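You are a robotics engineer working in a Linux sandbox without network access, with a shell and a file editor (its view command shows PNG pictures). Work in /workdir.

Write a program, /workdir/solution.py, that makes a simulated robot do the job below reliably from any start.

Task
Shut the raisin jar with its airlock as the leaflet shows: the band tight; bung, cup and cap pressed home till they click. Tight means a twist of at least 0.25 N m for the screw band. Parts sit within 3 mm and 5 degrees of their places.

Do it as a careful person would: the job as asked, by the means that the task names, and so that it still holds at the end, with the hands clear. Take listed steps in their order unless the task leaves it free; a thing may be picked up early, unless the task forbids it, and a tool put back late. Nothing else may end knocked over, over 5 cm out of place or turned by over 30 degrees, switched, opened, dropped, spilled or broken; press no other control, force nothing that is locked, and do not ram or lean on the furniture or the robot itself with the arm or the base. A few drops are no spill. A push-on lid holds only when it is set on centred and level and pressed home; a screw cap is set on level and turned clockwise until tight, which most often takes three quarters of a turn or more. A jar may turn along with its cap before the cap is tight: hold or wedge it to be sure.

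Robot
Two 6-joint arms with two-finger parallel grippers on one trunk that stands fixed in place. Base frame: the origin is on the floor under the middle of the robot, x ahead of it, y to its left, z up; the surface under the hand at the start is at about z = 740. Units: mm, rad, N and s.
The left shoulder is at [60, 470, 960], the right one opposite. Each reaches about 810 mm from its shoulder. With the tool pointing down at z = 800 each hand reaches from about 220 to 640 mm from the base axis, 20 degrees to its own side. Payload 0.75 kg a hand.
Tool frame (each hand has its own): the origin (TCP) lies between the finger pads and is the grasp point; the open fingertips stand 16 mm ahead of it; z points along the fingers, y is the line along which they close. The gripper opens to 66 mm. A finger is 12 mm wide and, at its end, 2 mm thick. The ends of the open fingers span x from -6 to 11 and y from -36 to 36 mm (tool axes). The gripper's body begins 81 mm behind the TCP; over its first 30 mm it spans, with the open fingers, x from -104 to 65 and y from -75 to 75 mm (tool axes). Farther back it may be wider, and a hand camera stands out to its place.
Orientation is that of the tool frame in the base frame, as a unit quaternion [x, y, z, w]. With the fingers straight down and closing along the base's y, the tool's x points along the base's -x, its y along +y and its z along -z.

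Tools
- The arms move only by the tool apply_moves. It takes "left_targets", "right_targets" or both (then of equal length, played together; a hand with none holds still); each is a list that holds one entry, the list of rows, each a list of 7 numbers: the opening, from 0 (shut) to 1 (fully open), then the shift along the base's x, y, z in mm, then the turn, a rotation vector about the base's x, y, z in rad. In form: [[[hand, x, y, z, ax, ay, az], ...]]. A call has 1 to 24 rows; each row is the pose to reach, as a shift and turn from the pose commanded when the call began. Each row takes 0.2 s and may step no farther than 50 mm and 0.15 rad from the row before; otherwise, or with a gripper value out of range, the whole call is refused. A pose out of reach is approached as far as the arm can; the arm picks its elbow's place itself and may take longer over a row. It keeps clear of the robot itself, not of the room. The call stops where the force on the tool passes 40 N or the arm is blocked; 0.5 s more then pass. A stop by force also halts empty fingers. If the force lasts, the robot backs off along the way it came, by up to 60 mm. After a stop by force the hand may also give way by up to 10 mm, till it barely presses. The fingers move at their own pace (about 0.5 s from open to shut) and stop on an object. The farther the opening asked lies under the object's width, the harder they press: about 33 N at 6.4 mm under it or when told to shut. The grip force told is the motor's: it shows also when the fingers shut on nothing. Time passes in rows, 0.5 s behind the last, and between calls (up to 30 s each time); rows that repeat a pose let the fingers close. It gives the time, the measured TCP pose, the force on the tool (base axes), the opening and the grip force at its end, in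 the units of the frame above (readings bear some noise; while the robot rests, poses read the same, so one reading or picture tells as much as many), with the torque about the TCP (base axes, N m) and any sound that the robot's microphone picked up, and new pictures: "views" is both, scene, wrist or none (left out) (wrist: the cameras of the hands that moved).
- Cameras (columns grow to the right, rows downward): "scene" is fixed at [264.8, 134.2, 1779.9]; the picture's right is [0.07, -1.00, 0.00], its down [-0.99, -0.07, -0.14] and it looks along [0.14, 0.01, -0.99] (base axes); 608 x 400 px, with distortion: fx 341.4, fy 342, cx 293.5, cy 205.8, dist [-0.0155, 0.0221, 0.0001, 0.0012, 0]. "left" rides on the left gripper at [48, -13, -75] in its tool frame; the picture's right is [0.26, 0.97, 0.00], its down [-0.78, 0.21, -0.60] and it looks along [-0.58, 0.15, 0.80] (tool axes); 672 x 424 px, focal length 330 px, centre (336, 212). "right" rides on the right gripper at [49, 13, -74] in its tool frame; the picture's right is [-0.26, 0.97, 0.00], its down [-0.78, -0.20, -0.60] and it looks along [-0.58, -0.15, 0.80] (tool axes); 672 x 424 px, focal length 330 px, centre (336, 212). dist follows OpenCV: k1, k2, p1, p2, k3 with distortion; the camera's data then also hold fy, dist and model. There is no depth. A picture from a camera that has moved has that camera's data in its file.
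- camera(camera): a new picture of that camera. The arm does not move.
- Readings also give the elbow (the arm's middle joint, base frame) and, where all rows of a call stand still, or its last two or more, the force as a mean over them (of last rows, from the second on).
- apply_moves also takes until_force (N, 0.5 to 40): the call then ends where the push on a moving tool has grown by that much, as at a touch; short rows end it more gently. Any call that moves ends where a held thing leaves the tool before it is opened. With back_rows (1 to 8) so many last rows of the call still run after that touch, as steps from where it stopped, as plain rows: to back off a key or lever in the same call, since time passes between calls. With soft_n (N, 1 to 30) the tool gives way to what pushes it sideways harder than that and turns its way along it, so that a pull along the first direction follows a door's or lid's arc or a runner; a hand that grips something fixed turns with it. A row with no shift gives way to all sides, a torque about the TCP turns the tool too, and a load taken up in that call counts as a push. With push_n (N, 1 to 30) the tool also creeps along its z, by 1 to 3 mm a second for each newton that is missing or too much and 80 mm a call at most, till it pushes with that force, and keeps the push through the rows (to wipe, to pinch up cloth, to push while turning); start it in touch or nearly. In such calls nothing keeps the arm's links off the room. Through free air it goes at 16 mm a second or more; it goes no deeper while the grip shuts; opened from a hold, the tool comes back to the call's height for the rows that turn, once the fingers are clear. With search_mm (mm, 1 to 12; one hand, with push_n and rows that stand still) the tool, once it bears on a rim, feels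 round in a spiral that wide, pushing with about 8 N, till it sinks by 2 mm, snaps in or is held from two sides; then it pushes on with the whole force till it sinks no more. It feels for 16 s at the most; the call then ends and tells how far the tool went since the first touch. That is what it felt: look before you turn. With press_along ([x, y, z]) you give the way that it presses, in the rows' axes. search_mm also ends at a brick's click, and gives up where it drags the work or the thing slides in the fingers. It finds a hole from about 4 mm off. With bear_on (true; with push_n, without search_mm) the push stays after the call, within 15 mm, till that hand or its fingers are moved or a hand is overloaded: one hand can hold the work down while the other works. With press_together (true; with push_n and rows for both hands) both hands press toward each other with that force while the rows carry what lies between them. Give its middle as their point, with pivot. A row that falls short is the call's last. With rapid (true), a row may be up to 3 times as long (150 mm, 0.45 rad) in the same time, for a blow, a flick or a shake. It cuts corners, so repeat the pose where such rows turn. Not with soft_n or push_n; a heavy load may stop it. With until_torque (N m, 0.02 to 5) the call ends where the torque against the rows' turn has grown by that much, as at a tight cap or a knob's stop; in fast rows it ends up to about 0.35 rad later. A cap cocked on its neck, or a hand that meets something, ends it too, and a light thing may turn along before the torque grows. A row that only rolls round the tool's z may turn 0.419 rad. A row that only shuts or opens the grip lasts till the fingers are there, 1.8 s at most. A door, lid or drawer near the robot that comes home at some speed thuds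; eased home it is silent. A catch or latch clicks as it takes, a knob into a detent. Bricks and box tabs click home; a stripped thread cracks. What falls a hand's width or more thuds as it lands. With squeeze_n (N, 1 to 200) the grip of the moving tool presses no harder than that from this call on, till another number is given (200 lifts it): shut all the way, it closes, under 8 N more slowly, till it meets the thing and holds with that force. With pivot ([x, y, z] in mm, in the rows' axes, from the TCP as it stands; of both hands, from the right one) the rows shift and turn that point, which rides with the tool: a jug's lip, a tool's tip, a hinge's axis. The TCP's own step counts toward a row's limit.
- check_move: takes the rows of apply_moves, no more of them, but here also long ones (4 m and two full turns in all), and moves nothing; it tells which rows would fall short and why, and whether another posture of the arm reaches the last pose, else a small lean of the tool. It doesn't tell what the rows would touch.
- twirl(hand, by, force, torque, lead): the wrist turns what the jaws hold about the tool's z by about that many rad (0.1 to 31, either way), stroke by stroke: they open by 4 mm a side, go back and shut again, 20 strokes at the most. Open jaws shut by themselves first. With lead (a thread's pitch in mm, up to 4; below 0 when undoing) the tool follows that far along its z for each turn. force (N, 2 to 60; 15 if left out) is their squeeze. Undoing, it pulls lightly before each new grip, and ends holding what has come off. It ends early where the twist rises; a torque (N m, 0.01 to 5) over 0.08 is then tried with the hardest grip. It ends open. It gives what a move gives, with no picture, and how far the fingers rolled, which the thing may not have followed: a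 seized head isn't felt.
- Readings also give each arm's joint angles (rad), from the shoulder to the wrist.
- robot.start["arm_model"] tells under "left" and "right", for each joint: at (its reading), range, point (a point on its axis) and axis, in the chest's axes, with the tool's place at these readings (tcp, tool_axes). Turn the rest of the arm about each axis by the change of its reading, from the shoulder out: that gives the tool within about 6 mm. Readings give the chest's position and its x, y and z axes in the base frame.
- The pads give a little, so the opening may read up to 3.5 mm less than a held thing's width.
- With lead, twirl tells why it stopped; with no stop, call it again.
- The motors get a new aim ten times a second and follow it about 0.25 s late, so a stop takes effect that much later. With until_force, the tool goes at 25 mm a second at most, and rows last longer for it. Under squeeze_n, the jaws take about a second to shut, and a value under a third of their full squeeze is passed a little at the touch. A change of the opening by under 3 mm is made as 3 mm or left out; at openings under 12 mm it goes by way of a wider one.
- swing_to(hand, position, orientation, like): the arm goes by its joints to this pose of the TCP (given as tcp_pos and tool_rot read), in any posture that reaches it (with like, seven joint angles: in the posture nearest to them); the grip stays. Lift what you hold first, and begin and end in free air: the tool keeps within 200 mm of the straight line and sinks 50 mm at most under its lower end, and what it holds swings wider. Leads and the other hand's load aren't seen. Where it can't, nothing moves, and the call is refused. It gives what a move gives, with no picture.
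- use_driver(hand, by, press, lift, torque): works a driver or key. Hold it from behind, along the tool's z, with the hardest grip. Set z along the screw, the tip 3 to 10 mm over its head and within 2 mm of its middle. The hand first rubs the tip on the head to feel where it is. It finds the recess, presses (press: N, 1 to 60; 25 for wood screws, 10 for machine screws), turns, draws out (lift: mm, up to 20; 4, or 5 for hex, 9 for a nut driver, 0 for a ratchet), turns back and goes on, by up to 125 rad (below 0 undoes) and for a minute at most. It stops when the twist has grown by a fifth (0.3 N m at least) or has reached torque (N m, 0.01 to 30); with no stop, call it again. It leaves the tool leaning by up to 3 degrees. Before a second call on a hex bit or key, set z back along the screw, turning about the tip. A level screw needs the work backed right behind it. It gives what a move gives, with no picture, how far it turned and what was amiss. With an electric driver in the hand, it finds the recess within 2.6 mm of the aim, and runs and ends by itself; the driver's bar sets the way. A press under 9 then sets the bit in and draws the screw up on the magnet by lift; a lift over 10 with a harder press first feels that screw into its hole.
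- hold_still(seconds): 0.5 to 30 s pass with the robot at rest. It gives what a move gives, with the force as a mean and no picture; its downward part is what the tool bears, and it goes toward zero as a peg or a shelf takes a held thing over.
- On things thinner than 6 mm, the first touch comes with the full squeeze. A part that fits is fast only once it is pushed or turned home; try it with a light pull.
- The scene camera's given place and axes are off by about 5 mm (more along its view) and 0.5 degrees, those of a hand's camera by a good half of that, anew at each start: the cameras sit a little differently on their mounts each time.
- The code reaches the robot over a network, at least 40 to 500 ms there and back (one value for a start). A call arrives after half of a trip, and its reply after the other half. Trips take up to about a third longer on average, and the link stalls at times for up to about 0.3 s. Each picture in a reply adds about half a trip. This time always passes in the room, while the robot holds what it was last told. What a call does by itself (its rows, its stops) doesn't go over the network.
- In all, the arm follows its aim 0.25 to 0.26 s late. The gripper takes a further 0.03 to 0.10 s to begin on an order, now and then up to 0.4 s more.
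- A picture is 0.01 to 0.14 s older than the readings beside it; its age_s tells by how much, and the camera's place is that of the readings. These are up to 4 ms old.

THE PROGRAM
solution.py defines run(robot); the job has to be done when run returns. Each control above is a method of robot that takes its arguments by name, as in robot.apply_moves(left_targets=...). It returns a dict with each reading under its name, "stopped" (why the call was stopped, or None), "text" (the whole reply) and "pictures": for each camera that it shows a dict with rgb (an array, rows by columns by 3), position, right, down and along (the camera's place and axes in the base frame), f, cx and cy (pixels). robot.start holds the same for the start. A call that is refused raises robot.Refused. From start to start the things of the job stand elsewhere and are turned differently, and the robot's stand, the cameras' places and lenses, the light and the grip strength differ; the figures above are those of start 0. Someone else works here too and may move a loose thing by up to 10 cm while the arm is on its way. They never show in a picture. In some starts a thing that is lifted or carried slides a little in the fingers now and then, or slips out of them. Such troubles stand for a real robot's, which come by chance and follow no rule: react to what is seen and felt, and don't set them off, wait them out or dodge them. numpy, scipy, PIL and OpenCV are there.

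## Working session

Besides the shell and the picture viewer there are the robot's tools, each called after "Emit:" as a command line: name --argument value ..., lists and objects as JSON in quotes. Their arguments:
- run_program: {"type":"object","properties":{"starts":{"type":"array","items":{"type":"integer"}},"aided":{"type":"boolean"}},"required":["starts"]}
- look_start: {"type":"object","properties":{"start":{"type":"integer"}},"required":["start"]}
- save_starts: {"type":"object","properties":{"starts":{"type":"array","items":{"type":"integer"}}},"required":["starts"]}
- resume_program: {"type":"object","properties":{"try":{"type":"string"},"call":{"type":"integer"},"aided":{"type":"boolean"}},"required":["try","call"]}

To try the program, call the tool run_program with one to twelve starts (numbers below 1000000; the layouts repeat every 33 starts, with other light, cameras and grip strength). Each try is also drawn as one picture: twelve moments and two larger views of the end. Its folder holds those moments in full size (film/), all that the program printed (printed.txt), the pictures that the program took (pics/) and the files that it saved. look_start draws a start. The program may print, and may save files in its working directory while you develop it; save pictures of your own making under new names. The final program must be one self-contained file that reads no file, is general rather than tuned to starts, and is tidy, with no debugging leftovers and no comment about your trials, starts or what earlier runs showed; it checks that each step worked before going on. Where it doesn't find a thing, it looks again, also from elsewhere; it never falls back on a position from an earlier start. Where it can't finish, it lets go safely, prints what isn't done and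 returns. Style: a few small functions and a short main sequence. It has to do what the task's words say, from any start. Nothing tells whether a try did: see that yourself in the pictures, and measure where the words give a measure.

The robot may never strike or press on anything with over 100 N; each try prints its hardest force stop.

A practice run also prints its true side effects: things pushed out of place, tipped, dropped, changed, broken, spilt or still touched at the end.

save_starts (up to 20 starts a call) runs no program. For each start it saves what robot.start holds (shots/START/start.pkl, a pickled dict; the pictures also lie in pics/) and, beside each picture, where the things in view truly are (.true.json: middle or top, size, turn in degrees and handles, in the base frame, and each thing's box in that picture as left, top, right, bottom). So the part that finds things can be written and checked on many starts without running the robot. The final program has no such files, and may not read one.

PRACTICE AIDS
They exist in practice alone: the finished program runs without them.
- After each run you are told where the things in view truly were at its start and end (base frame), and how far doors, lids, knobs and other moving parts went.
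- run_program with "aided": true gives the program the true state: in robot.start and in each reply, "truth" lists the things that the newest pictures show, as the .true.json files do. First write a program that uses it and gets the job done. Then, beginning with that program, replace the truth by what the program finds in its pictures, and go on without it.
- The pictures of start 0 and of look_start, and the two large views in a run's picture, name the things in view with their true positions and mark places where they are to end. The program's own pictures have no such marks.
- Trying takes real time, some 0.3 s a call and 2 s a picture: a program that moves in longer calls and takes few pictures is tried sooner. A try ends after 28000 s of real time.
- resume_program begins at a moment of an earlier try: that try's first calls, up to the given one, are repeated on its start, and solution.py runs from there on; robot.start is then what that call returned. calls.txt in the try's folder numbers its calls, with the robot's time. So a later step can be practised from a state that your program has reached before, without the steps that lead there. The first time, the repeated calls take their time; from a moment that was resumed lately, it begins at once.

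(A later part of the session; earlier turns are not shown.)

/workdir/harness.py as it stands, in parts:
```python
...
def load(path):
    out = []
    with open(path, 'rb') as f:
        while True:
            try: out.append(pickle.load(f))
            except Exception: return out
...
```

Emit:
run_program --starts '[0,3,5,6]' --aided true

```text
start 0: the program ran to its end; ended at 663 s after 374 calls; force stops 0; side effects: none; picture: runs/018_start0/film.png
truly, at the start (base frame, mm): raisin jar middle [509.0, 94.0, 799.0], turned 101.0 degrees; stoneware weight middle [362.0, 124.0, 752.0], turned -160.0 degrees; jar seal middle [485.0, 224.0, 745.0], turned 19.0 degrees; lid disc middle [282.0, 154.0, 750.0], turned -154.0 degrees; airlock bell middle [602.0, 130.0, 755.0], turned 21.0 degrees; screw band middle [438.0, -36.0, 750.0], turned -87.0 degrees; bored bung middle [283.0, 54.0, 749.0], turned -125.0 degrees; airlock cup middle [618.0, -35.0, 756.0], turned -40.0 degrees; vent cap middle [349.0, 0.0, 746.0], turned 78.0 degrees; airlock block middle [540.0, -70.0, 750.0], turned -90.0 degrees; dried starter pack middle [335.0, 375.0, 748.0], turned -4.0 degrees; salt pack middle [445.0, 375.0, 748.0], turned 5.0 degrees; malt tin middle [545.0, 380.0, 748.0], turned -90.0 degrees; brown mailer right inner wall middle [401.0, 479.0, 741.0], turned to -0.0 degrees (shut 90.0, open 0.0); brown mailer right wall top middle [401.0, 512.0, 741.0], turned to -0.0 degrees (shut 90.0, open 0.0)
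truly, at the end (base frame, mm): raisin jar middle [473.0, 188.0, 799.0], turned -104.0 degrees; lid disc middle [472.0, 188.0, 866.0], turned 11.0 degrees; screw band middle [473.0, 188.0, 857.0], turned -105.0 degrees; bored bung middle [283.0, 54.0, 749.0], turned -125.0 degrees; airlock cup middle [618.0, -35.0, 756.0], turned -40.0 degrees; vent cap middle [349.0, 0.0, 746.0], turned 78.0 degrees; airlock block middle [540.0, -70.0, 750.0], turned -90.0 degrees; salt pack middle [445.0, 375.0, 748.0], turned 5.0 degrees; malt tin middle [545.0, 380.0, 748.0], turned -90.0 degrees; leaflet middle [789.0, 65.0, 873.0], turned -98.0 degrees; dried starter pack middle [335.0, 375.0, 748.0], turned -4.0 degrees; mill deck middle [490.0, -493.0, 758.0], turned -90.0 degrees; brown mailer right inner wall middle [401.0, 479.0, 741.0], turned to -0.0 degrees (shut 90.0, open 0.0); notched side panel middle [614.0, -502.0, 783.0], turned -90.0 degrees; brown mailer right wall top middle [401.0, 512.0, 741.0], turned to -0.0 degrees (shut 90.0, open 0.0); plain back panel middle [650.0, -502.0, 783.0], turned -90.0 degrees
truly, parts that move: brown mailer right inner wall turns from 90 (shut) to 0 (open) degrees: -0 at the start, -0 to -0 on the way, -0 at the end; brown mailer right wall top turns from 90 (shut) to 0 (open) degrees: -0 at the start, -0 to -0 on the way, -0 at the end; brown mailer right front ear turns from 90 (shut) to 0 (open) degrees: -0 at the start, -0 to -0 on the way, -0 at the end; brown mailer right outer wall turns from 90 (shut) to 0 (open) degrees: -0 at the start, -0 to -0 on the way, -0 at the end; brown mailer front wall turns from 90 (shut) to 0 (open) degrees: 0 at the start, 0 to 0 on the way, 0 at the end; brown mailer right back ear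 turns from 90 (shut) to 0 (open) degrees: 0 at the start, 0 to 0 on the way, 0 at the end
the band is no longer there
the band is no longer there
the band is no longer there
the band is no longer there

start 3: the program ran to its end; ended at 197 s after 136 calls; force stops 0; side effects: yeast seal is still touched; picture: runs/018_start3/film.png
truly, at the start (base frame, mm): raisin jar middle [404.0, -46.0, 799.0], turned 1.0 degrees; stoneware weight middle [355.0, 179.0, 752.0], turned 122.0 degrees; jar seal middle [431.0, 90.0, 745.0], turned 4.0 degrees; lid disc middle [341.0, 95.0, 750.0], turned -16.0 degrees; airlock bell middle [318.0, -72.0, 755.0], turned -106.0 degrees; screw band middle [321.0, -152.0, 750.0], turned 81.0 degrees; bored bung middle [303.0, 12.0, 749.0], turned 176.0 degrees; airlock cup middle [501.0, -195.0, 756.0], turned -54.0 degrees; vent cap middle [552.0, 19.0, 746.0], turned -99.0 degrees; airlock block middle [490.0, -120.0, 750.0], turned -90.0 degrees; dried starter pack middle [285.0, 325.0, 748.0], turned -4.0 degrees; salt pack middle [395.0, 325.0, 748.0], turned 5.0 degrees; malt tin middle [495.0, 330.0, 748.0], turned -90.0 degrees; leaflet middle [717.0, 22.0, 873.0], turned -93.0 degrees
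truly, at the end (base frame, mm): raisin jar middle [403.0, -46.0, 799.0], turned 0.0 degrees; stoneware weight middle [404.0, -46.0, 844.0], turned 88.0 degrees; jar seal middle [405.0, -47.0, 890.0], turned -2.0 degrees; lid disc middle [341.0, 95.0, 750.0], turned -16.0 degrees; airlock bell middle [318.0, -72.0, 755.0], turned -106.0 degrees; screw band middle [321.0, -152.0, 750.0], turned 81.0 degrees; bored bung middle [303.0, 12.0, 749.0], turned 176.0 degrees; airlock cup middle [501.0, -195.0, 756.0], turned -54.0 degrees; vent cap middle [552.0, 19.0, 746.0], turned -99.0 degrees; airlock block middle [490.0, -120.0, 750.0], turned -90.0 degrees; leaflet middle [717.0, 22.0, 873.0], turned -93.0 degrees; mill deck middle [440.0, -543.0, 758.0], turned -90.0 degrees; deck rest middle [440.0, -543.0, 746.0], turned -90.0 degrees; notched side panel middle [564.0, -552.0, 783.0], turned -90.0 degrees; salt pack middle [395.0, 325.0, 748.0], turned 5.0 degrees; plain back panel middle [600.0, -552.0, 783.0], turned -90.0 degrees
truly, parts that move: brown mailer right front ear turns from 90 (shut) to 0 (open) degrees: -0 at the start, -0 to -0 on the way, -0 at the end; brown mailer front wall turns from 90 (shut) to 0 (open) degrees: 0 at the start, 0 to 0 on the way, 0 at the end; brown mailer right outer wall turns from 90 (shut) to 0 (open) degrees: -0 at the start, -0 to -0 on the way, -0 at the end; brown mailer right wall top turns from 90 (shut) to 0 (open) degrees: -0 at the start, -0 to -0 on the way, -0 at the end; brown mailer right inner wall turns from 90 (shut) to 0 (open) degrees: -0 at the start, -0 to -0 on the way, -0 at the end; brown mailer right back ear turns from 90 (shut) to 0 (open) degrees: 0 at the start, 0 to 0 on the way, 0 at the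 end
the seal does not go in

start 5: the program ran to its end; ended at 340 s after 188 calls; force stops 0; side effects: yeast seal is still touched; picture: runs/018_start5/film.png
truly, at the start (base frame, mm): raisin jar middle [520.0, -1.0, 799.0], turned -25.0 degrees; stoneware weight middle [303.0, 13.0, 752.0], turned -163.0 degrees; jar seal middle [416.0, -37.0, 745.0], turned 164.0 degrees; lid disc middle [607.0, 128.0, 750.0], turned -77.0 degrees; airlock bell middle [358.0, -267.0, 755.0], turned 19.0 degrees; screw band middle [364.0, -149.0, 750.0], turned -142.0 degrees; bored bung middle [289.0, -152.0, 749.0], turned 156.0 degrees; airlock cup middle [621.0, -160.0, 756.0], turned 87.0 degrees; vent cap middle [478.0, 106.0, 746.0], turned -93.0 degrees; dried starter pack middle [335.0, 225.0, 748.0], turned -4.0 degrees; salt pack middle [445.0, 225.0, 748.0], turned 5.0 degrees; brown mailer right inner wall middle [401.0, 329.0, 741.0], turned to -0.0 degrees (shut 90.0, open 0.0); airlock block middle [540.0, -220.0, 750.0], turned -90.0 degrees; brown mailer right wall top middle [401.0, 362.0, 741.0], turned to -0.0 degrees (shut 90.0, open 0.0)
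truly, at the end (base frame, mm): raisin jar middle [372.0, 70.0, 799.0], turned -24.0 degrees; stoneware weight middle [373.0, 71.0, 844.0], turned 169.0 degrees; jar seal middle [376.0, 72.0, 892.0], turned 179.0 degrees; lid disc middle [607.0, 128.0, 750.0], turned -77.0 degrees; airlock bell middle [358.0, -267.0, 755.0], turned 19.0 degrees; screw band middle [364.0, -149.0, 750.0], turned -142.0 degrees; bored bung middle [289.0, -152.0, 749.0], turned 156.0 degrees; airlock cup middle [621.0, -160.0, 756.0], turned 87.0 degrees; vent cap middle [478.0, 106.0, 746.0], turned -93.0 degrees; salt pack middle [445.0, 225.0, 748.0], turned 5.0 degrees; dried starter pack middle [335.0, 225.0, 748.0], turned -4.0 degrees; malt tin middle [545.0, 230.0, 748.0], turned -90.0 degrees; brown mailer front wall middle [319.0, 520.0, 741.0], turned to 0.0 degrees (shut 90.0, open 0.0); brown mailer left front ear middle [320.0, 633.0, 741.0], turned to -0.0 degrees (shut 90.0, open 0.0); brown mailer right inner wall middle [401.0, 329.0, 741.0], turned to -0.0 degrees (shut 90.0, open 0.0); brown mailer middle [401.0, 520.0, 741.0], turned -90.0 degrees
truly, parts that move: brown mailer right inner wall turns from 90 (shut) to 0 (open) degrees: -0 at the start, -0 to -0 on the way, -0 at the end; brown mailer right wall top turns from 90 (shut) to 0 (open) degrees: -0 at the start, -0 to -0 on the way, -0 at the end; brown mailer front wall turns from 90 (shut) to 0 (open) degrees: 0 at the start, 0 to 0 on the way, 0 at the end; brown mailer left front ear turns from 90 (shut) to 0 (open) degrees: -0 at the start, -0 to -0 on the way, -0 at the end; brown mailer left outer wall turns from 90 (shut) to 0 (open) degrees: -0 at the start, -0 to -0 on the way, -0 at the end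; brown mailer right front ear turns from 90 (shut) to 0 (open) degrees: -0 at the start, -0 to -0 on the way, -0 at the end; brown mailer left wall top turns from 90 (shut) to 0 (open) degrees: -0 at the start, -0 to -0 on the way, -0 at the end; brown mailer left inner wall turns from 90 (shut) to 0 (open) degrees: -0 at the start, -0 to -0 on the way, -0 at the end
the weight is not where it was
the weight is not where it was
the seal does not go in

start 6: the program ran to its end; ended at 181 s after 114 calls; force stops 0; side effects: none; picture: runs/018_start6/film.png
truly, at the start (base frame, mm): raisin jar middle [486.0, 119.0, 799.0], turned -158.0 degrees; stoneware weight middle [404.0, 302.0, 752.0], turned 63.0 degrees; jar seal middle [485.0, 244.0, 745.0], turned -38.0 degrees; lid disc middle [601.0, 131.0, 750.0], turned -8.0 degrees; airlock bell middle [341.0, -88.0, 755.0], turned 160.0 degrees; screw band middle [423.0, -131.0, 750.0], turned 96.0 degrees; bored bung middle [414.0, 200.0, 749.0], turned -176.0 degrees; airlock cup middle [561.0, 17.0, 756.0], turned -28.0 degrees; vent cap middle [340.0, 58.0, 746.0], turned 57.0 degrees; dried starter pack middle [385.0, 375.0, 748.0], turned -4.0 degrees; airlock block middle [590.0, -70.0, 750.0], turned -90.0 degrees; salt pack middle [495.0, 375.0, 748.0], turned 5.0 degrees
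truly, at the end (base frame, mm): raisin jar middle [486.0, 119.0, 799.0], turned -158.0 degrees; stoneware weight middle [487.0, 118.0, 844.0], turned 46.0 degrees; jar seal middle [485.0, 118.0, 857.0], turned -48.0 degrees; lid disc middle [601.0, 131.0, 750.0], turned -8.0 degrees; airlock bell middle [341.0, -88.0, 755.0], turned 160.0 degrees; screw band middle [423.0, -131.0, 750.0], turned 96.0 degrees; bored bung middle [414.0, 200.0, 749.0], turned -176.0 degrees; airlock cup middle [561.0, 17.0, 756.0], turned -28.0 degrees; vent cap middle [340.0, 58.0, 746.0], turned 57.0 degrees; leaflet middle [796.0, 139.0, 873.0], turned -97.0 degrees; airlock block middle [590.0, -70.0, 750.0], turned -90.0 degrees; malt tin middle [595.0, 380.0, 748.0], turned -90.0 degrees; salt pack middle [495.0, 375.0, 748.0], turned 5.0 degrees; dried starter pack middle [385.0, 375.0, 748.0], turned -4.0 degrees; mill deck middle [540.0, -493.0, 758.0], turned -90.0 degrees; brown mailer right inner wall middle [451.0, 479.0, 741.0], turned to -0.0 degrees (shut 90.0, open 0.0)
truly, parts that move: brown mailer right front ear turns from 90 (shut) to 0 (open) degrees: -0 at the start, -0 to -0 on the way, -0 at the end; brown mailer front wall turns from 90 (shut) to 0 (open) degrees: 0 at the start, 0 to 0 on the way, 0 at the end; brown mailer right outer wall turns from 90 (shut) to 0 (open) degrees: -0 at the start, -0 to -0 on the way, -0 at the end; brown mailer right wall top turns from 90 (shut) to 0 (open) degrees: -0 at the start, -0 to -0 on the way, -0 at the end; brown mailer right inner wall turns from 90 (shut) to 0 (open) degrees: -0 at the start, -0 to -0 on the way, -0 at the end; brown mailer right back ear turns from 90 (shut) to 0 (open) degrees: 0 at the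 start, 0 to 0 on the way, 0 at the end
the disc is not where it was
the disc is not where it was
the disc is not where it was
the disc is not where it was
the disc is not where it was
```

```bash
cd /workdir && grep -v "settle t" runs/018_start0/out.txt | sed 's/{.until_force.: [0-9]*}//; s/stopped in row \([0-9]*\) .*/STOP\1/' | cut -c1-170 | awk '/PICK band/{f=1} f' | head -120
```

```text
[154] PICK band left q [-0.92, 1.32, 0.52, -0.04, 1.02, 0.15] tilt 16
[159]   spot band 0.49 [440. -38. 740.] 0
[159]   fit band r14 [439.7 -36.5 737.1] d [-0.3  1.5 -2.9] ax [-2.5 -1.3] q0.45 <band 438,-36 z740-761 yaw-87 tilt0>
[162]   fit band r8 [438.5 -37.5 737.5] d [-1.2 -1.   0.4] ax [-2.5 -1.6] q0.40 <band 438,-36 z740-761 yaw-87 tilt0>
[163]   follow/shift t247.9 [434.3 -32.5 757.1] aim [439.8 -36.2 768.5] F [-4.9  7.   2.8] T [0.08, 0.11, 0.07] w65.9 q5 -0.13   
[164]   fit band r3 [436.8 -37.8 737.9] d [-1.7 -0.3  0.4] ax [-2.2 -1.7] q0.35 <band 438,-36 z740-761 yaw-87 tilt0>
[165]   jaws/grip t249.9 [435.4 -33.4 757.1] aim [439.8 -36.2 768.5] F [-5.9  5.9  2.6] T [-0.04, -0.05, 0.1] w60.1 q5 -0.13 {'squeeze_n': 200}  
[165]   held [-0.8  0.  20.2] [-15.4  -0.  -55.2]
[165] INSERT
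[165] BESIDE
[169]   fit band r3 [415.8  77.2 901.1] d [-0.1  0.4  0.5] ax [-2.3 -2. ] q0.38 <band 415,79 z902-923 yaw-73 tilt1>
[169]   fit jar r28 [454.4 126.3 860.3] d [-6.6  7.3  2.3] ax [-2.3 -1.7] q0.43 <jar 448,128 z740-858 yaw101 tilt0>
[173]   fit band r1.5 [453.9 124.4 887.5] d [-0.1  0.1  0.1] ax [-2.6 -2.4] q0.41 <band 454,126 z888-910 yaw-72 tilt1>
[173]   fit jar r5 [450.3 128.4 859.2] d [-4.1  2.1 -1.2] ax [-2.3 -1.6] q0.26 <jar 448,128 z740-858 yaw101 tilt0>
[177]   fit band r1.5 [448.3 129.  885.2] d [0. 0. 0.] ax [-2.1 -2.4] q0.40 <band 448,131 z886-907 yaw-72 tilt0>
[177]   fit jar r5 [449.7 127.2 857.1] d [-0.6 -1.2 -2.1] ax [-2.3 -1.5] q0.35 <jar 448,128 z740-858 yaw101 tilt0>
[181]   fit band r1.5 [452.1 127.4 883.1] d [-0.  0.  0.] ax [-2.  -2.7] q0.41 <band 452,129 z883-905 yaw-72 tilt1>
[181]   fit jar r5 [449.8 127.3 857.1] d [ 0.1  0.1 -0. ] ax [-2.3 -1.4] q0.35 <jar 448,128 z740-858 yaw101 tilt0>
[185]   fit band r1.5 [446.9 127.8 881.9] d [-0. -0.  0.] ax [-2.1 -2.4] q0.43 <band 447,129 z882-904 yaw-72 tilt0>
[185]   fit jar r5 [449.7 126.8 857.1] d [-0.  -0.6  0.1] ax [-2.2 -1.4] q0.36 <jar 448,128 z740-858 yaw101 tilt0>
[186]   follow/shift t280.0 [444.2 130.8 878.3] aim [447.6 131.2 884. ] F [-1.5  1.2 -0.9] T [-0.06, -0.06, 0.0] w60.1 q5 -0.04  STOP10
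[186] PRESS
[187]   follow/press t282.3 [442.7 130.6 874.5] aim [441.8 137.6 866.3] F [ 0.4 -2.3  5. ] T [-0.18, -0.17, 0.04] w60.1 q5 -0.04   
[188]   follow/press t284.0 [442.2 131.2 875. ] aim [447.5 131.1 887.3] F [-0.9  0.  -3.8] T [-0.07, -0.08, 0.01] w60.1 q5 -0.04   
[188] press -> False
[188] LET_GO band
[192]   fit band r8 [451.3 128.2 850.6] d [1.1 1.2 5. ] ax [-2.2 -1.8] q0.39 <band 448,128 z852-873 yaw-72 tilt0>
[195] survey jar:0.68(16) bung:0.80(12) cup:0.55(7) bell:0.59(14) cap:0.73(10) block:0.53(12) <jar 448,128 z740-858 yaw101 tilt0> <disc 448,128 z855-876 yaw-142 tilt0> <b
[195] SCREW
[196]   jaws/screw t296.4 [ 299.6  558.2 1037.5] aim [ 300.  560. 1040.] F [ 0.5 -2.9  2.4] T [0.05, -0.07, 0.09] w65.9 q5 -0.07   
[198]   follow/screw t307.0 [457.9 120.2 925.5] aim [459.7 116.5 934.9] F [-9.  10.5 -3. ] T [-0.1, 0.01, -0.08] w65.9 q5 2.71   
[201]   fit band r20 [450.2 131.1 851.6] d [-10.8  12.1  -0.4] ax [-1.  -1.6] q0.35 <band 448,128 z852-873 yaw-72 tilt0>
[204]   fit band r8 [448.9 130.7 850.4] d [-1.3 -0.4 -1.2] ax [-1.  -1.7] q0.34 <band 448,128 z852-873 yaw-72 tilt0>
[206]   fit band r8 [449.1 130.5 850.7] d [ 0.1 -0.2  0.3] ax [-1.2 -1.9] q0.38 <band 448,128 z852-873 yaw-72 tilt0>
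[209]   fit band r8 [449.1 130.6 850.6] d [ 0.   0.1 -0.1] ax [-1.2 -2. ] q0.39 <band 448,128 z852-873 yaw-72 tilt0>
[210]   follow/shift t321.5 [450.1 130.  875.8] aim [450.8 128.8 880.6] F [-0.1 -0.6  2.6] T [0.04, 0.09, -0.02] w65.9 q5 2.72   
[211]   fit band r3 [448.4 129.7 850.7] d [-0.7 -0.9  0. ] ax [-1.2 -1.8] q0.39 <band 448,128 z852-873 yaw-72 tilt0>
[212]   jaws/grip t323.5 [448.9 129.8 874.9] aim [450.8 128.8 880.6] F [-3.   0.2  1.8] T [-0.03, -0.26, 0.0] w60.1 q5 2.72 {'squeeze_n': 200}  
[212]   held [ 1.4  0.  24.8] [ -1.4   0.  -57.3]
[213]   follow/screw t327.0 [448.7 129.8 873.9] aim [440.4 140.3 841.8] F [-0.2 -0.7 31.2] T [0.01, -0.03, 0.12] w60.1 q5 2.72   
[214]   screw/g t330.1 [451.  128.8 871.8] aim [440.4 140.3 841.1] F [ 0.8 -0.2 25.5] T [-0.04, 0.0, 0.2] w59.9 q5 0.93 {'until_torque': 0.4}  
[215]   screw/g t333.2 [448.8 126.  869. ] aim [440.4 140.4 840.4] F [-3.1  0.5 22.4] T [-0.2, -0.6, 0.13] w60.1 q5 -0.87 {'until_torque': 0.4}  
[216]   screw/g t336.3 [446.7 128.3 866.3] aim [440.4 140.4 839.6] F [ 2.4 -3.5 25.5] T [-0.15, -0.25, 0.15] w59.8 q5 -2.67 {'until_torque': 0.4}  
[217]   follow/screw t338.8 [445.5 129.1 866.6] aim [450.8 128.8 879.1] F [-6.5  5.6  0.1] T [-0.35, -0.28, 0.07] w59.8 q5 -2.68   
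[217] LET_GO band
[220]   follow/screw t347.1 [447.9 129.4 916.7] aim [448.1 127.3 936.1] F [ 9.1 -8.5 -0.8] T [0.05, -0.04, -0.08] w65.9 q5 0.27   
[221]   follow/screw t351.6 [446.2 130.  914.5] aim [446.9 127.6 933.6] F [ 8.7 -7.2 -0.7] T [0.02, -0.02, -0.1] w65.9 q5 2.72   
[224]   fit band r8 [448.5 131.8 848.6] d [ 0.1  2.1 -2.1] ax [-2.2 -1.1] q0.39 <band 446,130 z849-870 yaw-25 tilt0>
[227]   fit band r8 [447.5 131.5 848.1] d [-1.  -0.3 -0.5] ax [-2.3 -1. ] q0.38 <band 446,130 z849-870 yaw-25 tilt0>
[229]   fit band r8 [447.3 131.2 848.2] d [-0.1 -0.3  0. ] ax [-2.4 -0.8] q0.36 <band 446,130 z849-870 yaw-25 tilt0>
[230]   follow/shift t361.6 [447.2 130.  871.5] aim [449.6 129.3 876.6] F [ 0.4 -1.2  2.4] T [0.04, 0.05, 0.11] w65.9 q5 2.73   
[231]   fit band r3 [446.9 130.5 848.4] d [-0.4 -0.7  0.2] ax [-2.3 -0.8] q0.34 <band 446,130 z849-870 yaw-25 tilt0>
[232]   jaws/grip t363.6 [446.9 129.6 870.8] aim [449.6 129.3 876.6] F [-1.1  0.8  3.5] T [0.01, -0.23, 0.08] w60.2 q5 2.73 {'squeeze_n': 200}  
[232]   held [ 0.5  0.  23.1] [ -1.7   0.  -57.3]
[233]   follow/screw t367.1 [446.5 130.  868.1] aim [438.8 141.2 838. ] F [-1.7  1.1 27.4] T [-0.03, 0.1, 0.12] w60.1 q5 2.72   
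[234]   screw/g t370.2 [447.7 129.8 866.4] aim [438.8 141.2 837.2] F [-2.2  1.2 24.9] T [-0.3, 0.02, 0.21] w59.9 q5 0.93 {'until_torque': 0.4}  
[235]   screw/g t373.3 [446.7 128.7 864.1] aim [438.8 141.2 836.5] F [ 2.6 -5.3 27.5] T [-0.03, -0.14, 0.19] w59.9 q5 -0.86 {'until_torque': 0.4}  
[236]   screw/g t377.2 [446.5 136.9 854.8] aim [438.9 141.2 835.8] F [-1.6  2.4 19. ] T [-0.1, -0.11, 0.54] w60.1 q5 -2.65 {'until_torque': 0.4}  
[237]   follow/screw t379.5 [446.7 136.8 854.8] aim [449.9 129.5 867.5] F [-0.9  1.1  2.7] T [0.04, 0.07, 0.15] w60.1 q5 -2.67   
[237] LET_GO band
[240]   follow/screw t387.8 [446.2 131.9 911. ] aim [446.1 128.7 929.6] F [10.  -8.1  0.3] T [0.06, 0.04, -0.07] w65.9 q5 0.27   
[241]   follow/screw t392.3 [443.5 132.3 912.4] aim [444.5 129.2 931.3] F [ 6.1 -5.4 -1.9] T [-0.1, 0.0, -0.06] w65.9 q5 2.72   
[244]   fit band r8 [449.8 139.5 846.8] d [ 2.8  9.  -1.6] ax [-1.7 -1.4] q0.36 <band 446,138 z846-867 yaw25 tilt0>
[247]   fit band r8 [448.1 139.1 845.5] d [-1.7 -0.4 -1.3] ax [-1.9 -1.3] q0.36 <band 446,138 z846-867 yaw25 tilt0>
[250]   fit band r8 [448.  139.1 845.9] d [-0.1 -0.   0.5] ax [-2.  -1.2] q0.34 <band 446,138 z846-867 yaw25 tilt0>
[251]   follow/shift t403.8 [447.4 138.5 869.7] aim [450.6 139.4 874.8] F [ 0.1 -2.6  2.7] T [0.01, 0.09, 0.11] w65.9 q5 2.71   
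[252]   fit band r3 [447.4 138.  845.7] d [-0.6 -1.  -0.2] ax [-1.9 -1.2] q0.34 <band 446,138 z846-867 yaw25 tilt0>
[253]   jaws/grip t405.7 [446.7 138.1 869. ] aim [450.6 139.4 874.8] F [ 1.  -2.2  5. ] T [0.16, -0.1, 0.09] w60.8 q5 2.71 {'squeeze_n': 200}  
[253]   held [ 0.6  0.  24. ] [  0.9  -0.  -57.3]
[254]   follow/screw t409.2 [445.9 139.3 863.7] aim [438.8 151.8 836.7] F [ 4.  -4.8 24. ] T [-0.03, 0.07, 0.07] w60.8 q5 2.71   
[255]   screw/g t413.9 [455.3 153.8 853. ] aim [438.8 151.8 835.9] F [ 5.  -1.1 16.5] T [-0.34, -0.35, 0.48] w59.8 q5 0.93 {'until_torque': 0.4}  
[256]   screw/g t417.1 [454.6 158.1 853. ] aim [438.8 151.8 835.2] F [ 4.4  1.  20. ] T [-0.03, -0.69, 0.45] w59.8 q5 -0.88 {'until_torque': 0.4}  
[257]   screw/g t420.2 [453.  151.8 852.8] aim [438.8 151.8 834.5] F [ 5.5 -3.  19.7] T [-0.19, -0.31, 0.56] w59.8 q5 -2.67 {'until_torque': 0.4}  
[258]   follow/screw t422.5 [452.6 151.5 852.9] aim [450.8 139.7 865.1] F [ 2.1 -0.1  0.5] T [0.31, -0.08, 0.23] w59.8 q5 -2.69   
[258] LET_GO band
[261]   follow/screw t430.8 [443.8 141.8 909.6] aim [447.  137.2 927. ] F [-1.3  1.8 -2.2] T [0.06, -0.01, -0.1] w65.9 q5 0.26   
[262]   follow/screw t435.3 [443.8 140.8 913.8] aim [445.3 136.4 928.7] F [ 0.6 -0.2 -1.4] T [-0.01, 0.05, -0.08] w65.9 q5 2.72   
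[265]   fit band r8 [453.  142.9 845. ] d [ 5.5  4.9 -0.8] ax [-1.8 -1.3] q0.14 <band 457,151 z846-867 yaw90 tilt0>
[268]   fit band r8 [458.3 144.6 842.9] d [ 5.3  1.7 -2. ] ax [-1.9 -1.2] q0.16 <band 457,151 z846-867 yaw90 tilt0>
[271]   fit band r8 [458.9 152.8 846. ] d [0.5 8.1 3. ] ax [-2.  -1.2] q0.36 <band 457,151 z846-867 yaw90 tilt0>
[274]   fit band r8 [458.6 152.8 845.7] d [-0.2  0.  -0.3] ax [-2.2 -1. ] q0.37 <band 457,151 z846-867 yaw90 tilt0>
[275]   follow/shift t450.2 [458.4 151.3 870.3] aim [460.9 152.3 876.1] F [ 1.3 -1.1  2.8] T [0.02, 0.07, 0.03] w65.9 q5 2.69   
[276]   fit band r3 [458.2 152.  845.7] d [-0.5 -0.8  0. ] ax [-2.3 -0.8] q0.33 <band 457,151 z846-867 yaw90 tilt0>
[277]   jaws/grip t452.2 [457.6 151.2 869.4] aim [460.9 152.3 876.1] F [ 1.2 -2.1  3.9] T [0.12, -0.16, 0.11] w60.5 q5 2.69 {'squeeze_n': 200}  
[277]   held [-0.1  0.  24.4] [ -0.5   0.  -57.3]
[278]   follow/screw t455.7 [457.5 151.5 865.6] aim [449.1 164.  838.1] F [ 0.1 -2.  24.3] T [-0.17, 0.04, 0.24] w60.6 q5 2.69   
[279]   screw/g t460.4 [458.6 163.1 853.3] aim [449.1 164.  837.4] F [ 1.9 -1.5 19. ] T [-0.04, -0.08, 0.56] w60.2 q5 0.90 {'until_torque': 0.4}  
[280]   screw/g t463.6 [469.7 179.2 853.2] aim [449.1 164.  836.7] F [-0.5  7.9 18.3] T [-0.06, -0.92, 0.47] w60.2 q5 -0.89 {'until_torque': 0.4}  
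[281]   screw/g t466.7 [465.6 167.2 853.2] aim [449.1 164.1 835.9] F [ 3.2  1.  16.5] T [-0.46, -0.5, 0.49] w60.1 q5 -2.69 {'until_torque': 0.4}  
[282]   follow/screw t468.8 [461.  161.5 853.3] aim [461.2 152.6 866.3] F [0.6 1.  0.5] T [0.09, -0.27, -0.07] w60.1 q5 -2.71   
[282] LET_GO band
[285]   follow/screw t477.3 [455.6 154.2 908.7] aim [457.5 150.8 927.5] F [ 2.9 -1.5 -3.3] T [-0.07, -0.02, -0.08] w65.9 q5 0.26   
[286]   follow/screw t481.8 [454.9 153.3 910. ] aim [455.9 150.6 928.6] F [ 9.8 -6.7 -0.5] T [0.07, 0.07, -0.08] w65.9 q5 2.72   
[289]   fit band r8 [461.4 159.8 848.5] d [3.2 7.9 2.8] ax [-2.1 -1.1] q0.20 <band 458,160 z846-867 yaw139 tilt0>
[291]   fit band r8 [460.1 161.8 846.2] d [-1.2  2.  -2.3] ax [-2.2 -1.2] q0.37 <band 458,160 z846-867 yaw139 tilt0>
[293]   fit band r8 [459.7 161.6 845.8] d [-0.4 -0.2 -0.4] ax [-2.3 -1.1] q0.36 <band 458,160 z846-867 yaw139 tilt0>
[294]   follow/shift t490.3 [459.4 161.5 869.1] aim [461.4 161.4 874.2] F [ 0.5 -1.3  2.1] T [0.0, 0.07, -0.02] w65.9 q5 2.71   
[295]   fit band r3 [459.2 161.  845.7] d [-0.6 -0.6 -0.1] ax [-2.4 -1. ] q0.32 <band 458,160 z846-867 yaw139 tilt0>
[296]   jaws/grip t492.2 [458.8 161.1 868. ] aim [461.4 161.4 874.2] F [-2.6  0.5  4.2] T [0.02, -0.26, -0.1] w60.8 q5 2.71 {'squeeze_n': 200}  
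[296]   held [ 1.2  0.  22.6] [ -0.3   0.  -57.3]
[297]   follow/screw t495.7 [458.  161.8 862.4] aim [449.2 173.  836.9] F [ 3.5 -3.4 23.5] T [-0.08, 0.09, 0.04] w60.8 q5 2.71   
[298]   screw/g t500.8 [464.8 173.9 853. ] aim [449.2 173.  836.2] F [ 5.4 -1.3 19.1] T [-0.31, -0.21, 0.5] w60.3 q5 0.93 {'until_torque': 0.4}  
[299]   screw/g t503.9 [467.5 184.5 853.2] aim [449.2 173.  835.5] F [ 4.1  1.5 23.3] T [0.07, -0.53, 0.48] w60.3 q5 -0.87 {'until_torque': 0.4}  
[300]   screw/g t507.0 [463.1 172.4 852.8] aim [449.3 173.  834.8] F [ 4.  -0.6 19.9] T [-0.47, -0.28, 0.54] w60.3 q5 -2.67 {'until_torque': 0.4}  
[301]   follow/screw t509.2 [463.  172.1 852.8] aim [461.7 161.6 865.6] F [ 6.8 -3.1  4. ] T [0.21, 0.2, 0.21] w60.3 q5 -2.68   
[301] LET_GO band
[304]   follow/screw t517.8 [456.4 164.4 908.9] aim [458.  160.  927.2] F [ 6.6 -5.1 -0.6] T [0.11, 0.01, -0.07] w65.9 q5 0.27   
[305]   follow/screw t522.2 [454.7 164.5 910. ] aim [456.7 159.7 928.6] F [-0.2  1.2 -3.4] T [-0.09, -0.03, -0.06] w65.9 q5 2.72   
[308]   fit band r8 [462.  166.3 844.3] d [ 2.8  5.3 -1.3] ax [-2.4 -1. ] q0.14 <band 466,172 z846-867 yaw-158 tilt0>
[311]   fit band r8 [467.8 173.  846.3] d [5.8 6.7 2. ] ax [-2.5 -1.2] q0.26 <band 466,172 z846-867 yaw-158 tilt0>
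[313]   fit band r8 [467.6 174.2 845.8] d [-0.2  1.1 -0.5] ax [-2.5 -1. ] q0.34 <band 466,172 z846-867 yaw-158 tilt0>
[314]   follow/shift t532.4 [467.5 172.7 870.1] aim [470.8 174.8 874.8] F [ 0.4 -1.7  3.1] T [-0.01, 0.04, 0.11] w65.9 q5 2.69   
[315]   fit band r3 [467.4 173.3 845.8] d [-0.2 -0.9  0. ] ax [-2.4 -0.9] q0.31 <band 466,172 z846-867 yaw-158 tilt0>
[316]   jaws/grip t534.4 [466.8 172.2 869.6] aim [470.8 174.8 874.8] F [-2.7  1.   4.5] T [-0.04, -0.22, -0.04] w59.9 q5 2.69 {'squeeze_n': 200}  
[316]   held [-0.3  0.  24.3] [  0.    0.  -57.3]
[317]   follow/screw t537.9 [466.8 172.6 868.4] aim [458.4 186.  837.6] F [ 2.  -3.3 28.6] T [-0.04, 0.19, 0.04] w60.1 q5 2.69   
[318]   screw/g t542.2 [466.7 183.  853.1] aim [458.4 186.  836.9] F [ 3.6 -3.1 20. ] T [-0.06, 0.01, 0.57] w60.1 q5 0.92 {'until_torque': 0.4}  
[319]   screw/g t545.2 [475.2 195.6 853.2] aim [458.4 186.  836.2] F [-4.   7.2 17.9] T [-0.12, -0.88, 0.53] w60.1 q5 -0.89 {'until_torque': 0.4}  
[320]   screw/g t548.3 [473.3 187.6 852.9] aim [458.5 186.  835.5] F [ 2.9 -0.5 20.9] T [-0.09, -0.42, 0.58] w60.1 q5 -2.68 {'until_torque': 0.4}  
[321]   follow/screw t550.4 [473.3 187.2 853. ] aim [471.2 175.  864.6] F [ 5.9 -0.4  5.2] T [0.23, 0.26, 0.2] w60.1 q5 -2.70   
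```

```bash
cd /workdir && grep -v "settle t" runs/018_start3/out.txt | sed 's/{.until_force.: [0-9]*}//; s/stopped in row \([0-9]*\) .*/STOP\1/' | cut -c1-150 | awk '/PICK seal/{f=1} f' | head -40; grep -A6 "PICK disc" runs/018_start6/out.txt | head -7 | cut -c1-150;  grep -B4 "SETBACK the weight" runs/018_start5/out.txt | cut -c1-150
```

```text
[46] PICK seal left q [-0.75, 0.96, 1.28, -0.02, 0.62, 0.05] tilt 16
[50]   spot seal 0.31 [434.  83. 740.] 0
[50]   fit seal r14 [430.4  85.2 742.4] d [-3.6  2.2  2.4] ax [2.3 2.6] q0.57 <seal 431,90 z740-749 yaw4 tilt0>
[53]   fit seal r8 [431.5  87.5 742.8] d [1.1 2.4 0.5] ax [2.  2.5] q0.50 <seal 431,90 z740-749 yaw4 tilt0>
[56]   fit seal r8 [431.9  87.1 742.7] d [ 0.5 -0.5 -0.2] ax [1.7 2.4] q0.52 <seal 431,90 z740-749 yaw4 tilt0>
[57]   follow/shift t89.8 [447.8 107.8 759.7] aim [450.4 105.  765.4] F [ 1.1 -0.5  3.3] T [0.05, 0.12, 0.02] w24.5 q5 -0.13   
[58]   fit seal r3 [432.3  87.8 742.5] d [ 0.3  0.8 -0.2] ax [1.6 2.3] q0.53 <seal 431,90 z740-749 yaw4 tilt0>
[59]   jaws/grip t92.0 [447.8 108.4 759. ] aim [450.4 105.  765.4] F [ 1.4 -0.5  6.1] T [0.17, 0.2, -0.03] w7.8 q5 -0.14 {'squeeze_n': 15}  
[59]   held [  1.8 -23.   18.4] [-14.6  -0.  -55.4]
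[59] INSERT
[59] BESIDE
[63]   fit seal r3 [ 357.8 -100.9  881.3] d [-1.6  1.7 -1. ] ax [2.6 2.5] q0.34 <seal 359,-98 z879-889 yaw-1 tilt0>
[63]   fit jar r28 [399.3 -47.9 856.9] d [-19.7   1.1  -1.1] ax [3.1 1.3] q0.35 <jar 403,-46 z740-858 yaw0 tilt0>
[65]   fit seal r3 [ 342.6 -108.   877. ] d [-0.1  0.2  0.1] ax [2.8 1.9] q0.39 <seal 344,-105 z875-885 yaw-1 tilt1>
[65]   fit jar r10 [399.3 -47.2 855.9] d [-0.   0.7 -1. ] ax [3.5 1.2] q0.36 <jar 403,-46 z740-858 yaw0 tilt0>
[69]   fit seal r1.5 [402.  -47.6 869.6] d [0. 0. 0.] ax [2.7 1.9] q0.43 <seal 403,-44 z867-878 yaw-2 tilt1>
[69]   fit jar r5 [402.2 -49.7 858.1] d [ 2.9 -2.5  2.2] ax [3.6 1.1] q0.28 <jar 403,-46 z740-858 yaw0 tilt0>
[73]   fit seal r1.5 [402.7 -50.2 864.9] d [-0.   0.1  0. ] ax [3.1 1.2] q0.38 <seal 404,-47 z862-874 yaw-1 tilt2>
[73]   fit jar r5 [403.7 -49.7 860. ] d [1.5 0.  1.9] ax [3.6 1.1] q0.42 <jar 403,-46 z740-858 yaw0 tilt0>
[77]   fit seal r1.5 [404.3 -50.2 866.6] d [0.1 0.1 0. ] ax [3.  1.4] q0.37 <seal 406,-47 z864-875 yaw-2 tilt1>
[77]   fit jar r5 [404.  -50.3 860.3] d [ 0.3 -0.6  0.2] ax [3.6 1.1] q0.41 <jar 403,-46 z740-858 yaw0 tilt0>
[78]   follow/shift t119.6 [420.  -32.4 876.9] aim [422.2 -33.7 883.3] F [-7.1  8.9 -1.7] T [-0.05, -0.09, 0.02] w7.8 q5 0.15  STOP5
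[83]   fit seal r1.5 [402.9 -47.8 862.3] d [-0.1  0.2 -0. ] ax [3.1 0.6] q0.40 <seal 404,-45 z861-871 yaw-2 tilt1>
[83]   fit jar r5 [404.2 -50.2 860.3] d [ 0.2  0.1 -0. ] ax [3.7 1.2] q0.45 <jar 403,-46 z740-858 yaw0 tilt0>
[87]   fit seal r1.5 [402.5 -49.6 865.1] d [ 0.   0.  -0.1] ax [3.1 0.9] q0.45 <seal 404,-47 z864-874 yaw-2 tilt0>
[87]   fit jar r5 [403.8 -50.1 860.2] d [-0.4  0.1 -0.1] ax [3.7 1.3] q0.49 <jar 403,-46 z740-858 yaw0 tilt0>
[91]   fit seal r1.5 [405.  -51.9 869.5] d [ 0. -0.  0.] ax [2.8 0.8] q0.43 <seal 406,-49 z868-878 yaw-1 tilt0>
[91]   fit jar r5 [403.6 -50.1 860.3] d [-0.2 -0.   0.1] ax [3.7 1.3] q0.37 <jar 403,-46 z740-858 yaw0 tilt0>
[95]   fit seal r1.5 [403.6 -48.9 868.2] d [0.1 0.  0. ] ax [2.9 1.1] q0.38 <seal 405,-46 z867-877 yaw-2 tilt1>
[95]   fit jar r5 [404.  -50.2 860.1] d [ 0.4 -0.1 -0.2] ax [3.7 1.3] q0.45 <jar 403,-46 z740-858 yaw0 tilt0>
[96]   follow/shift t143.9 [419.7 -31.4 875.8] aim [421.7 -31.9 877.2] F [-3.8  3.6 -0.7] T [-0.03, -0.08, 0.03] w7.8 q5 0.15  STOP6
[100]   fit seal r1.5 [404.4 -50.2 867.8] d [0. 0. 0.] ax [2.7 1.1] q0.37 <seal 406,-48 z866-876 yaw-1 tilt0>
[100]   fit jar r5 [404.  -50.  860.1] d [-0.   0.2 -0.1] ax [3.7 1.3] q0.43 <jar 403,-46 z740-858 yaw0 tilt0>
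[101]   follow/shift t150.7 [421.  -33.3 878.3] aim [423.  -31.6 872.3] F [-4.1  5.3 -0.1] T [0.04, -0.03, -0.02] w7.8 q5 0.16  STOP6
[106]   fit seal r1.5 [404.6 -47.7 862.5] d [-0.   0.  -0.1] ax [2.9 0.9] q0.38 <seal 406,-45 z861-871 yaw-1 tilt1>
[106]   fit jar r5 [404.3 -49.8 860.3] d [0.4 0.2 0.3] ax [3.7 1.4] q0.51 <jar 403,-46 z740-858 yaw0 tilt0>
[110]   fit seal r1.5 [403.7 -51.1 869.3] d [-0. -0. -0.] ax [2.6 1. ] q0.37 <seal 405,-49 z868-878 yaw-2 tilt1>
[110]   fit jar r5 [403.8 -49.7 860.1] d [-0.6  0.  -0.3] ax [3.7 1.4] q0.43 <jar 403,-46 z740-858 yaw0 tilt0>
[114]   fit seal r1.5 [404.7 -49.  865.7] d [-0.   0.   0.1] ax [2.5 1.4] q0.38 <seal 406,-46 z864-874 yaw-1 tilt1>
[114]   fit jar r5 [404.1 -49.7 859.9] d [ 0.3  0.  -0.2] ax [3.7 1.4] q0.46 <jar 403,-46 z740-858 yaw0 tilt0>
[73] PICK disc left q [-0.39, 1.36, 0.5, -0.58, 1.12, 1.39] tilt 32
[77]   settle t107.8 err [ 0.4  0.6 -0.1] 0.2deg
[78]   spot disc 0.09 [600. 132. 740.] 0
[78] SETBACK the disc is not where it was
[82] survey jar:0.55(6) disc:0.88(3) band:0.45(4) bung:0.81(6) cup:0.65(5) bell:0.77(0) cap:0.97(4) block:0.66(3) <jar 486,119 z740-858 yaw-158 tilt0>
[82] PICK disc left q [-0.39, 1.36, 0.5, -0.58, 1.12, 1.39] tilt 32
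[86]   settle t126.0 err [ 0.4  1.2 -1.6] 0.1deg
[28] survey jar:0.55(4) weight:0.66(4) seal:0.72(3) disc:0.83(5) band:0.90(2) bung:0.81(5) cup:0.66(4) bell:0.88(2) cap:0.86(2) block:0.86(4) <jar 372
[28] PICK weight left q [-1.19, 1.08, 0.98, 0.27, 1.21, -2.09] tilt 16
[32]   settle t69.9 err [-0.2 -1.6 -0.4] 0.2deg
[33]   spot weight 0.05 [319.  22. 740.] 0
[33] SETBACK the weight is not where it was
[37] survey jar:0.54(4) weight:0.66(4) seal:0.72(3) disc:0.85(5) band:0.89(2) bung:0.82(5) cup:0.68(4) bell:0.86(2) cap:0.86(2) block:0.86(4) <jar 372
[37] PICK weight left q [-1.19, 1.09, 0.96, 0.27, 1.22, -2.09] tilt 16
[41]   settle t93.5 err [1.1 0.3 0.9] 0.4deg
[42]   spot weight 0.05 [315.  19. 740.] 0
[42] SETBACK the weight is not where it was
```

```bash
cd /workdir && sed -n '/\[73\]/,/\[104\]/p' runs/018_start3/out.txt | grep -E "settle|follow" | cut -c1-140; python3 - <<'E'
import harness,numpy as np
np.set_printoptions(precision=1,suppress=True,linewidth=200)
T=harness.load('runs/018_start3/tape.pkl')
for i in range(64,104):
    n,k,r=T[i]
    if n=='apply_moves': print(i,np.array(k['left_targets'][0][-1][1:4]),np.array(r['left_tcp_pos']),np.array(r['left_force']),(np.array(r['left_joint angles'])*1000%100).round(), len(k['left_targets'][0]))
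print(T[78][2]['text'][:900])
E
```

```text
[76]   settle t117.4 err [-0.1 -0.2 -1.2] 0.3deg
[78]   follow/shift t119.6 [420.  -32.4 876.9] aim [422.2 -33.7 883.3] F [-7.1  8.9 -1.7] T [-0.05, -0.09, 0.02] w7.8 q5 0.15 {'until_force'
[82]   settle t125.7 err [-1.2  1.8 -4.5] 0.2deg
[86]   settle t130.8 err [-2.   0.6 -3. ] 0.5deg
[90]   settle t135.9 err [ 0.8 -2.   2. ] 0.2deg
[94]   settle t141.2 err [-0.6  1.  -0.2] 0.2deg
[96]   follow/shift t143.9 [419.7 -31.4 875.8] aim [421.7 -31.9 877.2] F [-3.8  3.6 -0.7] T [-0.03, -0.08, 0.03] w7.8 q5 0.15 {'until_force'
[99]   settle t148.3 err [-0.1 -0.2  0.2] 0.0deg
[101]   follow/shift t150.7 [421.  -33.3 878.3] aim [423.  -31.6 872.3] F [-4.1  5.3 -0.1] T [0.04, -0.03, -0.02] w7.8 q5 0.16 {'until_force
[105]   settle t156.6 err [ 0.2  2.1 -5.5] 0.3deg
[109]   settle t162.2 err [-1.  -1.8  1.4] 0.2deg
[113]   settle t167.3 err [ 0.6  0.1 -1.4] 0.3deg
[115]   follow/shift t169.6 [420.4 -30.9 878. ] aim [422.7 -28.4 867.9] F [-6.3  7.5 -1.1] T [0.02, -0.08, 0.05] w7.8 q5 0.16 {'until_force'
[119]   settle t175.5 err [1.6 0.5 1.6] 0.1deg
[123]   settle t180.7 err [-2.4  1.4 -2. ] 0.4deg
[127]   settle t185.8 err [-0.3  0.1 -0.9] 0.5deg
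[129]   follow/shift t188.0 [421.1 -32.7 878.4] aim [423.9 -29.  862.1] F [-6.5  9.1 -1.2] T [-0.03, -0.08, -0.01] w7.8 q5 0.16 {'until_forc
[133]   settle t193.9 err [-0.1 -0.9  0.2] 0.4deg
[135]   follow/shift t195.9 [419.8 -31.9 878. ] aim [424.  -25.5 855. ] F [-6.7  9.6 -1.6] T [-0.04, -0.09, 0.02] w7.8 q5 0.15 {'until_force
64 [-16.1  -5.6  -7.4] [359.  -90.9 894.9] [ 0.8 -2.6  1.2] [86. 30.  0. 57. 84.  7.  7.] 5
66 [ 65.5  50.2 -10.6] [421.4 -42.4 878. ] [ 2.7 -2.8  1.7] [49. 81.  0.  7. 23. 28. 57.] 5
67 [-3.5 10.3  4.1] [420.  -31.8 884.6] [-5.7  9.5 -0.4] [44. 97.  0. 45. 12. 62. 68.] 4
68 [-3.2  1.3 -2.8] [418.6 -30.5 887.5] [ 0.3 -1.   3. ] [42. 69.  0. 92. 21. 30. 57.] 4
70 [ 0.8 -2.  -3.6] [418.5 -31.7 884.5] [0.7 0.  2.4] [46. 90.  0. 61. 14. 53. 61.] 4
71 [ 0.9 -0.9 -0.6] [418.6 -32.4 883.3] [ 0.7 -1.7  2.8] [46. 99.  0. 47. 16. 62. 61.] 4
72 [ 0.9 -0.3  0.7] [419.4 -33.4 882.6] [ 0.6 -0.2  1.9] [44.  6.  0. 38. 19. 64. 68.] 4
74 [1.6 0.7 3.3] [422.1 -33.7 887.5] [-0.2 -0.6  2.1] [42. 11.  0. 10. 17. 83. 55.] 4
75 [-1.   0.8 -1.6] [421.9 -32.  886.6] [ 1.2 -1.   3. ] [41.  2.  0. 30. 16. 71. 55.] 4
76 [-0.9 -0.8 -0.7] [421.  -33.  884.7] [ 0.5 -1.3  2.7] [41.  4.  0. 31. 23. 67. 54.] 4
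78 [ -0.9  -0.3 -14.3] [420.  -32.4 876.9] [-7.1  8.9 -1.7] [41.  6.  0. 57. 24. 44. 54.] 5
79 [ 1.4  0.7 25. ] [420.1 -32.6 901.4] [-6.   8.3 -1.8] [41.  2.  0. 82. 24. 25. 54.] 3
80 [ -0.8  -0.9 -16.1] [419.8 -35.7 892.6] [-1.3  1.1  1.3] [46.  2.  0. 10. 21. 83. 66.] 4
81 [ 1.5  2.2 -6.5] [421.  -33.  888.5] [-2.6  2.3  1.9] [44.  6.  0. 19. 14. 81. 59.] 4
82 [ 0.2 -0.4 -2.4] [420.1 -31.7 881.6] [-7.6 10.5 -1.3] [42.  2.  0. 47. 17. 58. 57.] 4
84 [ 1.2 -1.4  4.5] [423.5 -34.3 891.5] [ 0.4 -1.3  2.9] [39. 13.  0. 95. 23. 92. 55.] 4
85 [-1.8  0.7 -5.3] [421.4 -33.9 887.7] [-0.4 -1.1  2.7] [46. 16.  0. 98. 10. 93. 66.] 4
86 [ 0.2  0.3 -1.6] [419.6 -32.9 883.1] [-1.9  2.8  0.8] [44.  9.  0. 28. 21. 74. 54.] 4
88 [ 1.5 -0.4  3. ] [422.4 -33.  884.3] [-2.3  3.5  1.6] [42. 13.  0. 17. 14. 76. 61.] 4
89 [-1.3 -0.4  1.8] [422.3 -33.5 887.3] [-1.6  1.8  2. ] [42.  9.  0. 16. 17. 76. 62.] 4
90 [-1.2  0.1 -1.2] [421.9 -35.4 888.1] [-1.5  2.2  2. ] [44. 23.  0. 84. 14. 99. 64.] 4
92 [-0.9  1.8 -1.9] [418.  -35.2 876.9] [  6.7 -10.3   4.8] [48. 22.  0. 24. 19. 67. 59.] 4
93 [2.9 1.9 9.3] [424.4 -31.9 890.8] [-2.4  3.6  0.6] [39.  1.  0. 19. 14. 78. 61.] 5
94 [-3.5 -1.5 -4.6] [420.3 -32.4 886. ] [ 1.  -3.6  2.5] [42.  2.  0. 33. 21. 72. 55.] 4
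96 [ -0.1  -1.4 -16.1] [419.7 -31.4 875.8] [-3.8  3.6 -0.7] [42.  4.  0. 63. 21. 44. 54.] 6
97 [ 1.4  0.7 25. ] [419.3 -29.7 896.1] [-5.2  5.9 -2.4] [42.  1.  0.  0. 16. 23. 55.] 3
98 [ -0.4  -0.8 -14.8] [420.6 -33.9 893.6] [-3.2  4.1  1.4] [44.  8.  0. 95. 16.  4. 64.] 4
99 [ 0.7  0.3 -7.6] [421.2 -33.7 886.2] [-2.   2.6  1.1] [44.  9.  0. 17. 17. 79. 61.] 4
101 [ -0.9   0.  -15.7] [421.  -33.3 878.3] [-4.1  5.3 -0.1] [44. 13.  0. 38. 17. 58. 59.] 6
102 [ 1.4  0.7 25. ] [420.9 -33.6 903.7] [-8.  10.9 -1.5] [44.  9.  0. 60. 17. 39. 59.] 3
103 [ -0.9  -0.4 -17.8] [420.5 -35.3 892.2] [-2.4  3.1  1.8] [44.  2.  0. 12. 21. 83. 62.] 4
time_s: 119.6
left_tcp_pos: [420.0, -32.4, 876.9]
left_tool_rot: [0.378, 0.918, -0.071, 0.094]
left_force: [-7.1, 8.9, -1.7]
left_torque: [-0.05, -0.09, 0.02]
left_gripper_width: 7.8
left_grip_force: 17.4
left_joint angles: [0.941, 0.906, 0.0, 0.757, 0.024, 1.244, 0.154]
left_elbow: [221.0, 250.2, 1098.0]
right_tcp_pos: [298.3, -559.8, 1035.5]
right_tool_rot: [0.147, 0.979, -0.019, 0.139]
right_force: [-0.5, 0.1, 0.5]
right_torque: [-0.02, -0.02, 0.04]
right_gripper_width: 66.0
right_grip_force: 0.0
right_joint angles: [-0.38, -0.529, 0.0, 2.173, 0.028, 1.218, -0.089]
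right_elbow: [-33.1, -433.1, 1249.1]
left joints allow a turn about the tool's z of: [3.142, -2.793]
chest position: [0.2, -0.2, 960.0]
chest axes: [[1.0, 0.0, 0.0], [0.0, 1.0, 0.0], [0.0, 0.0, 1.0]]
stopped in row 5 (left hand): the force on the tool changed by as much as was asked; the commanded pose now lies on the row's
```

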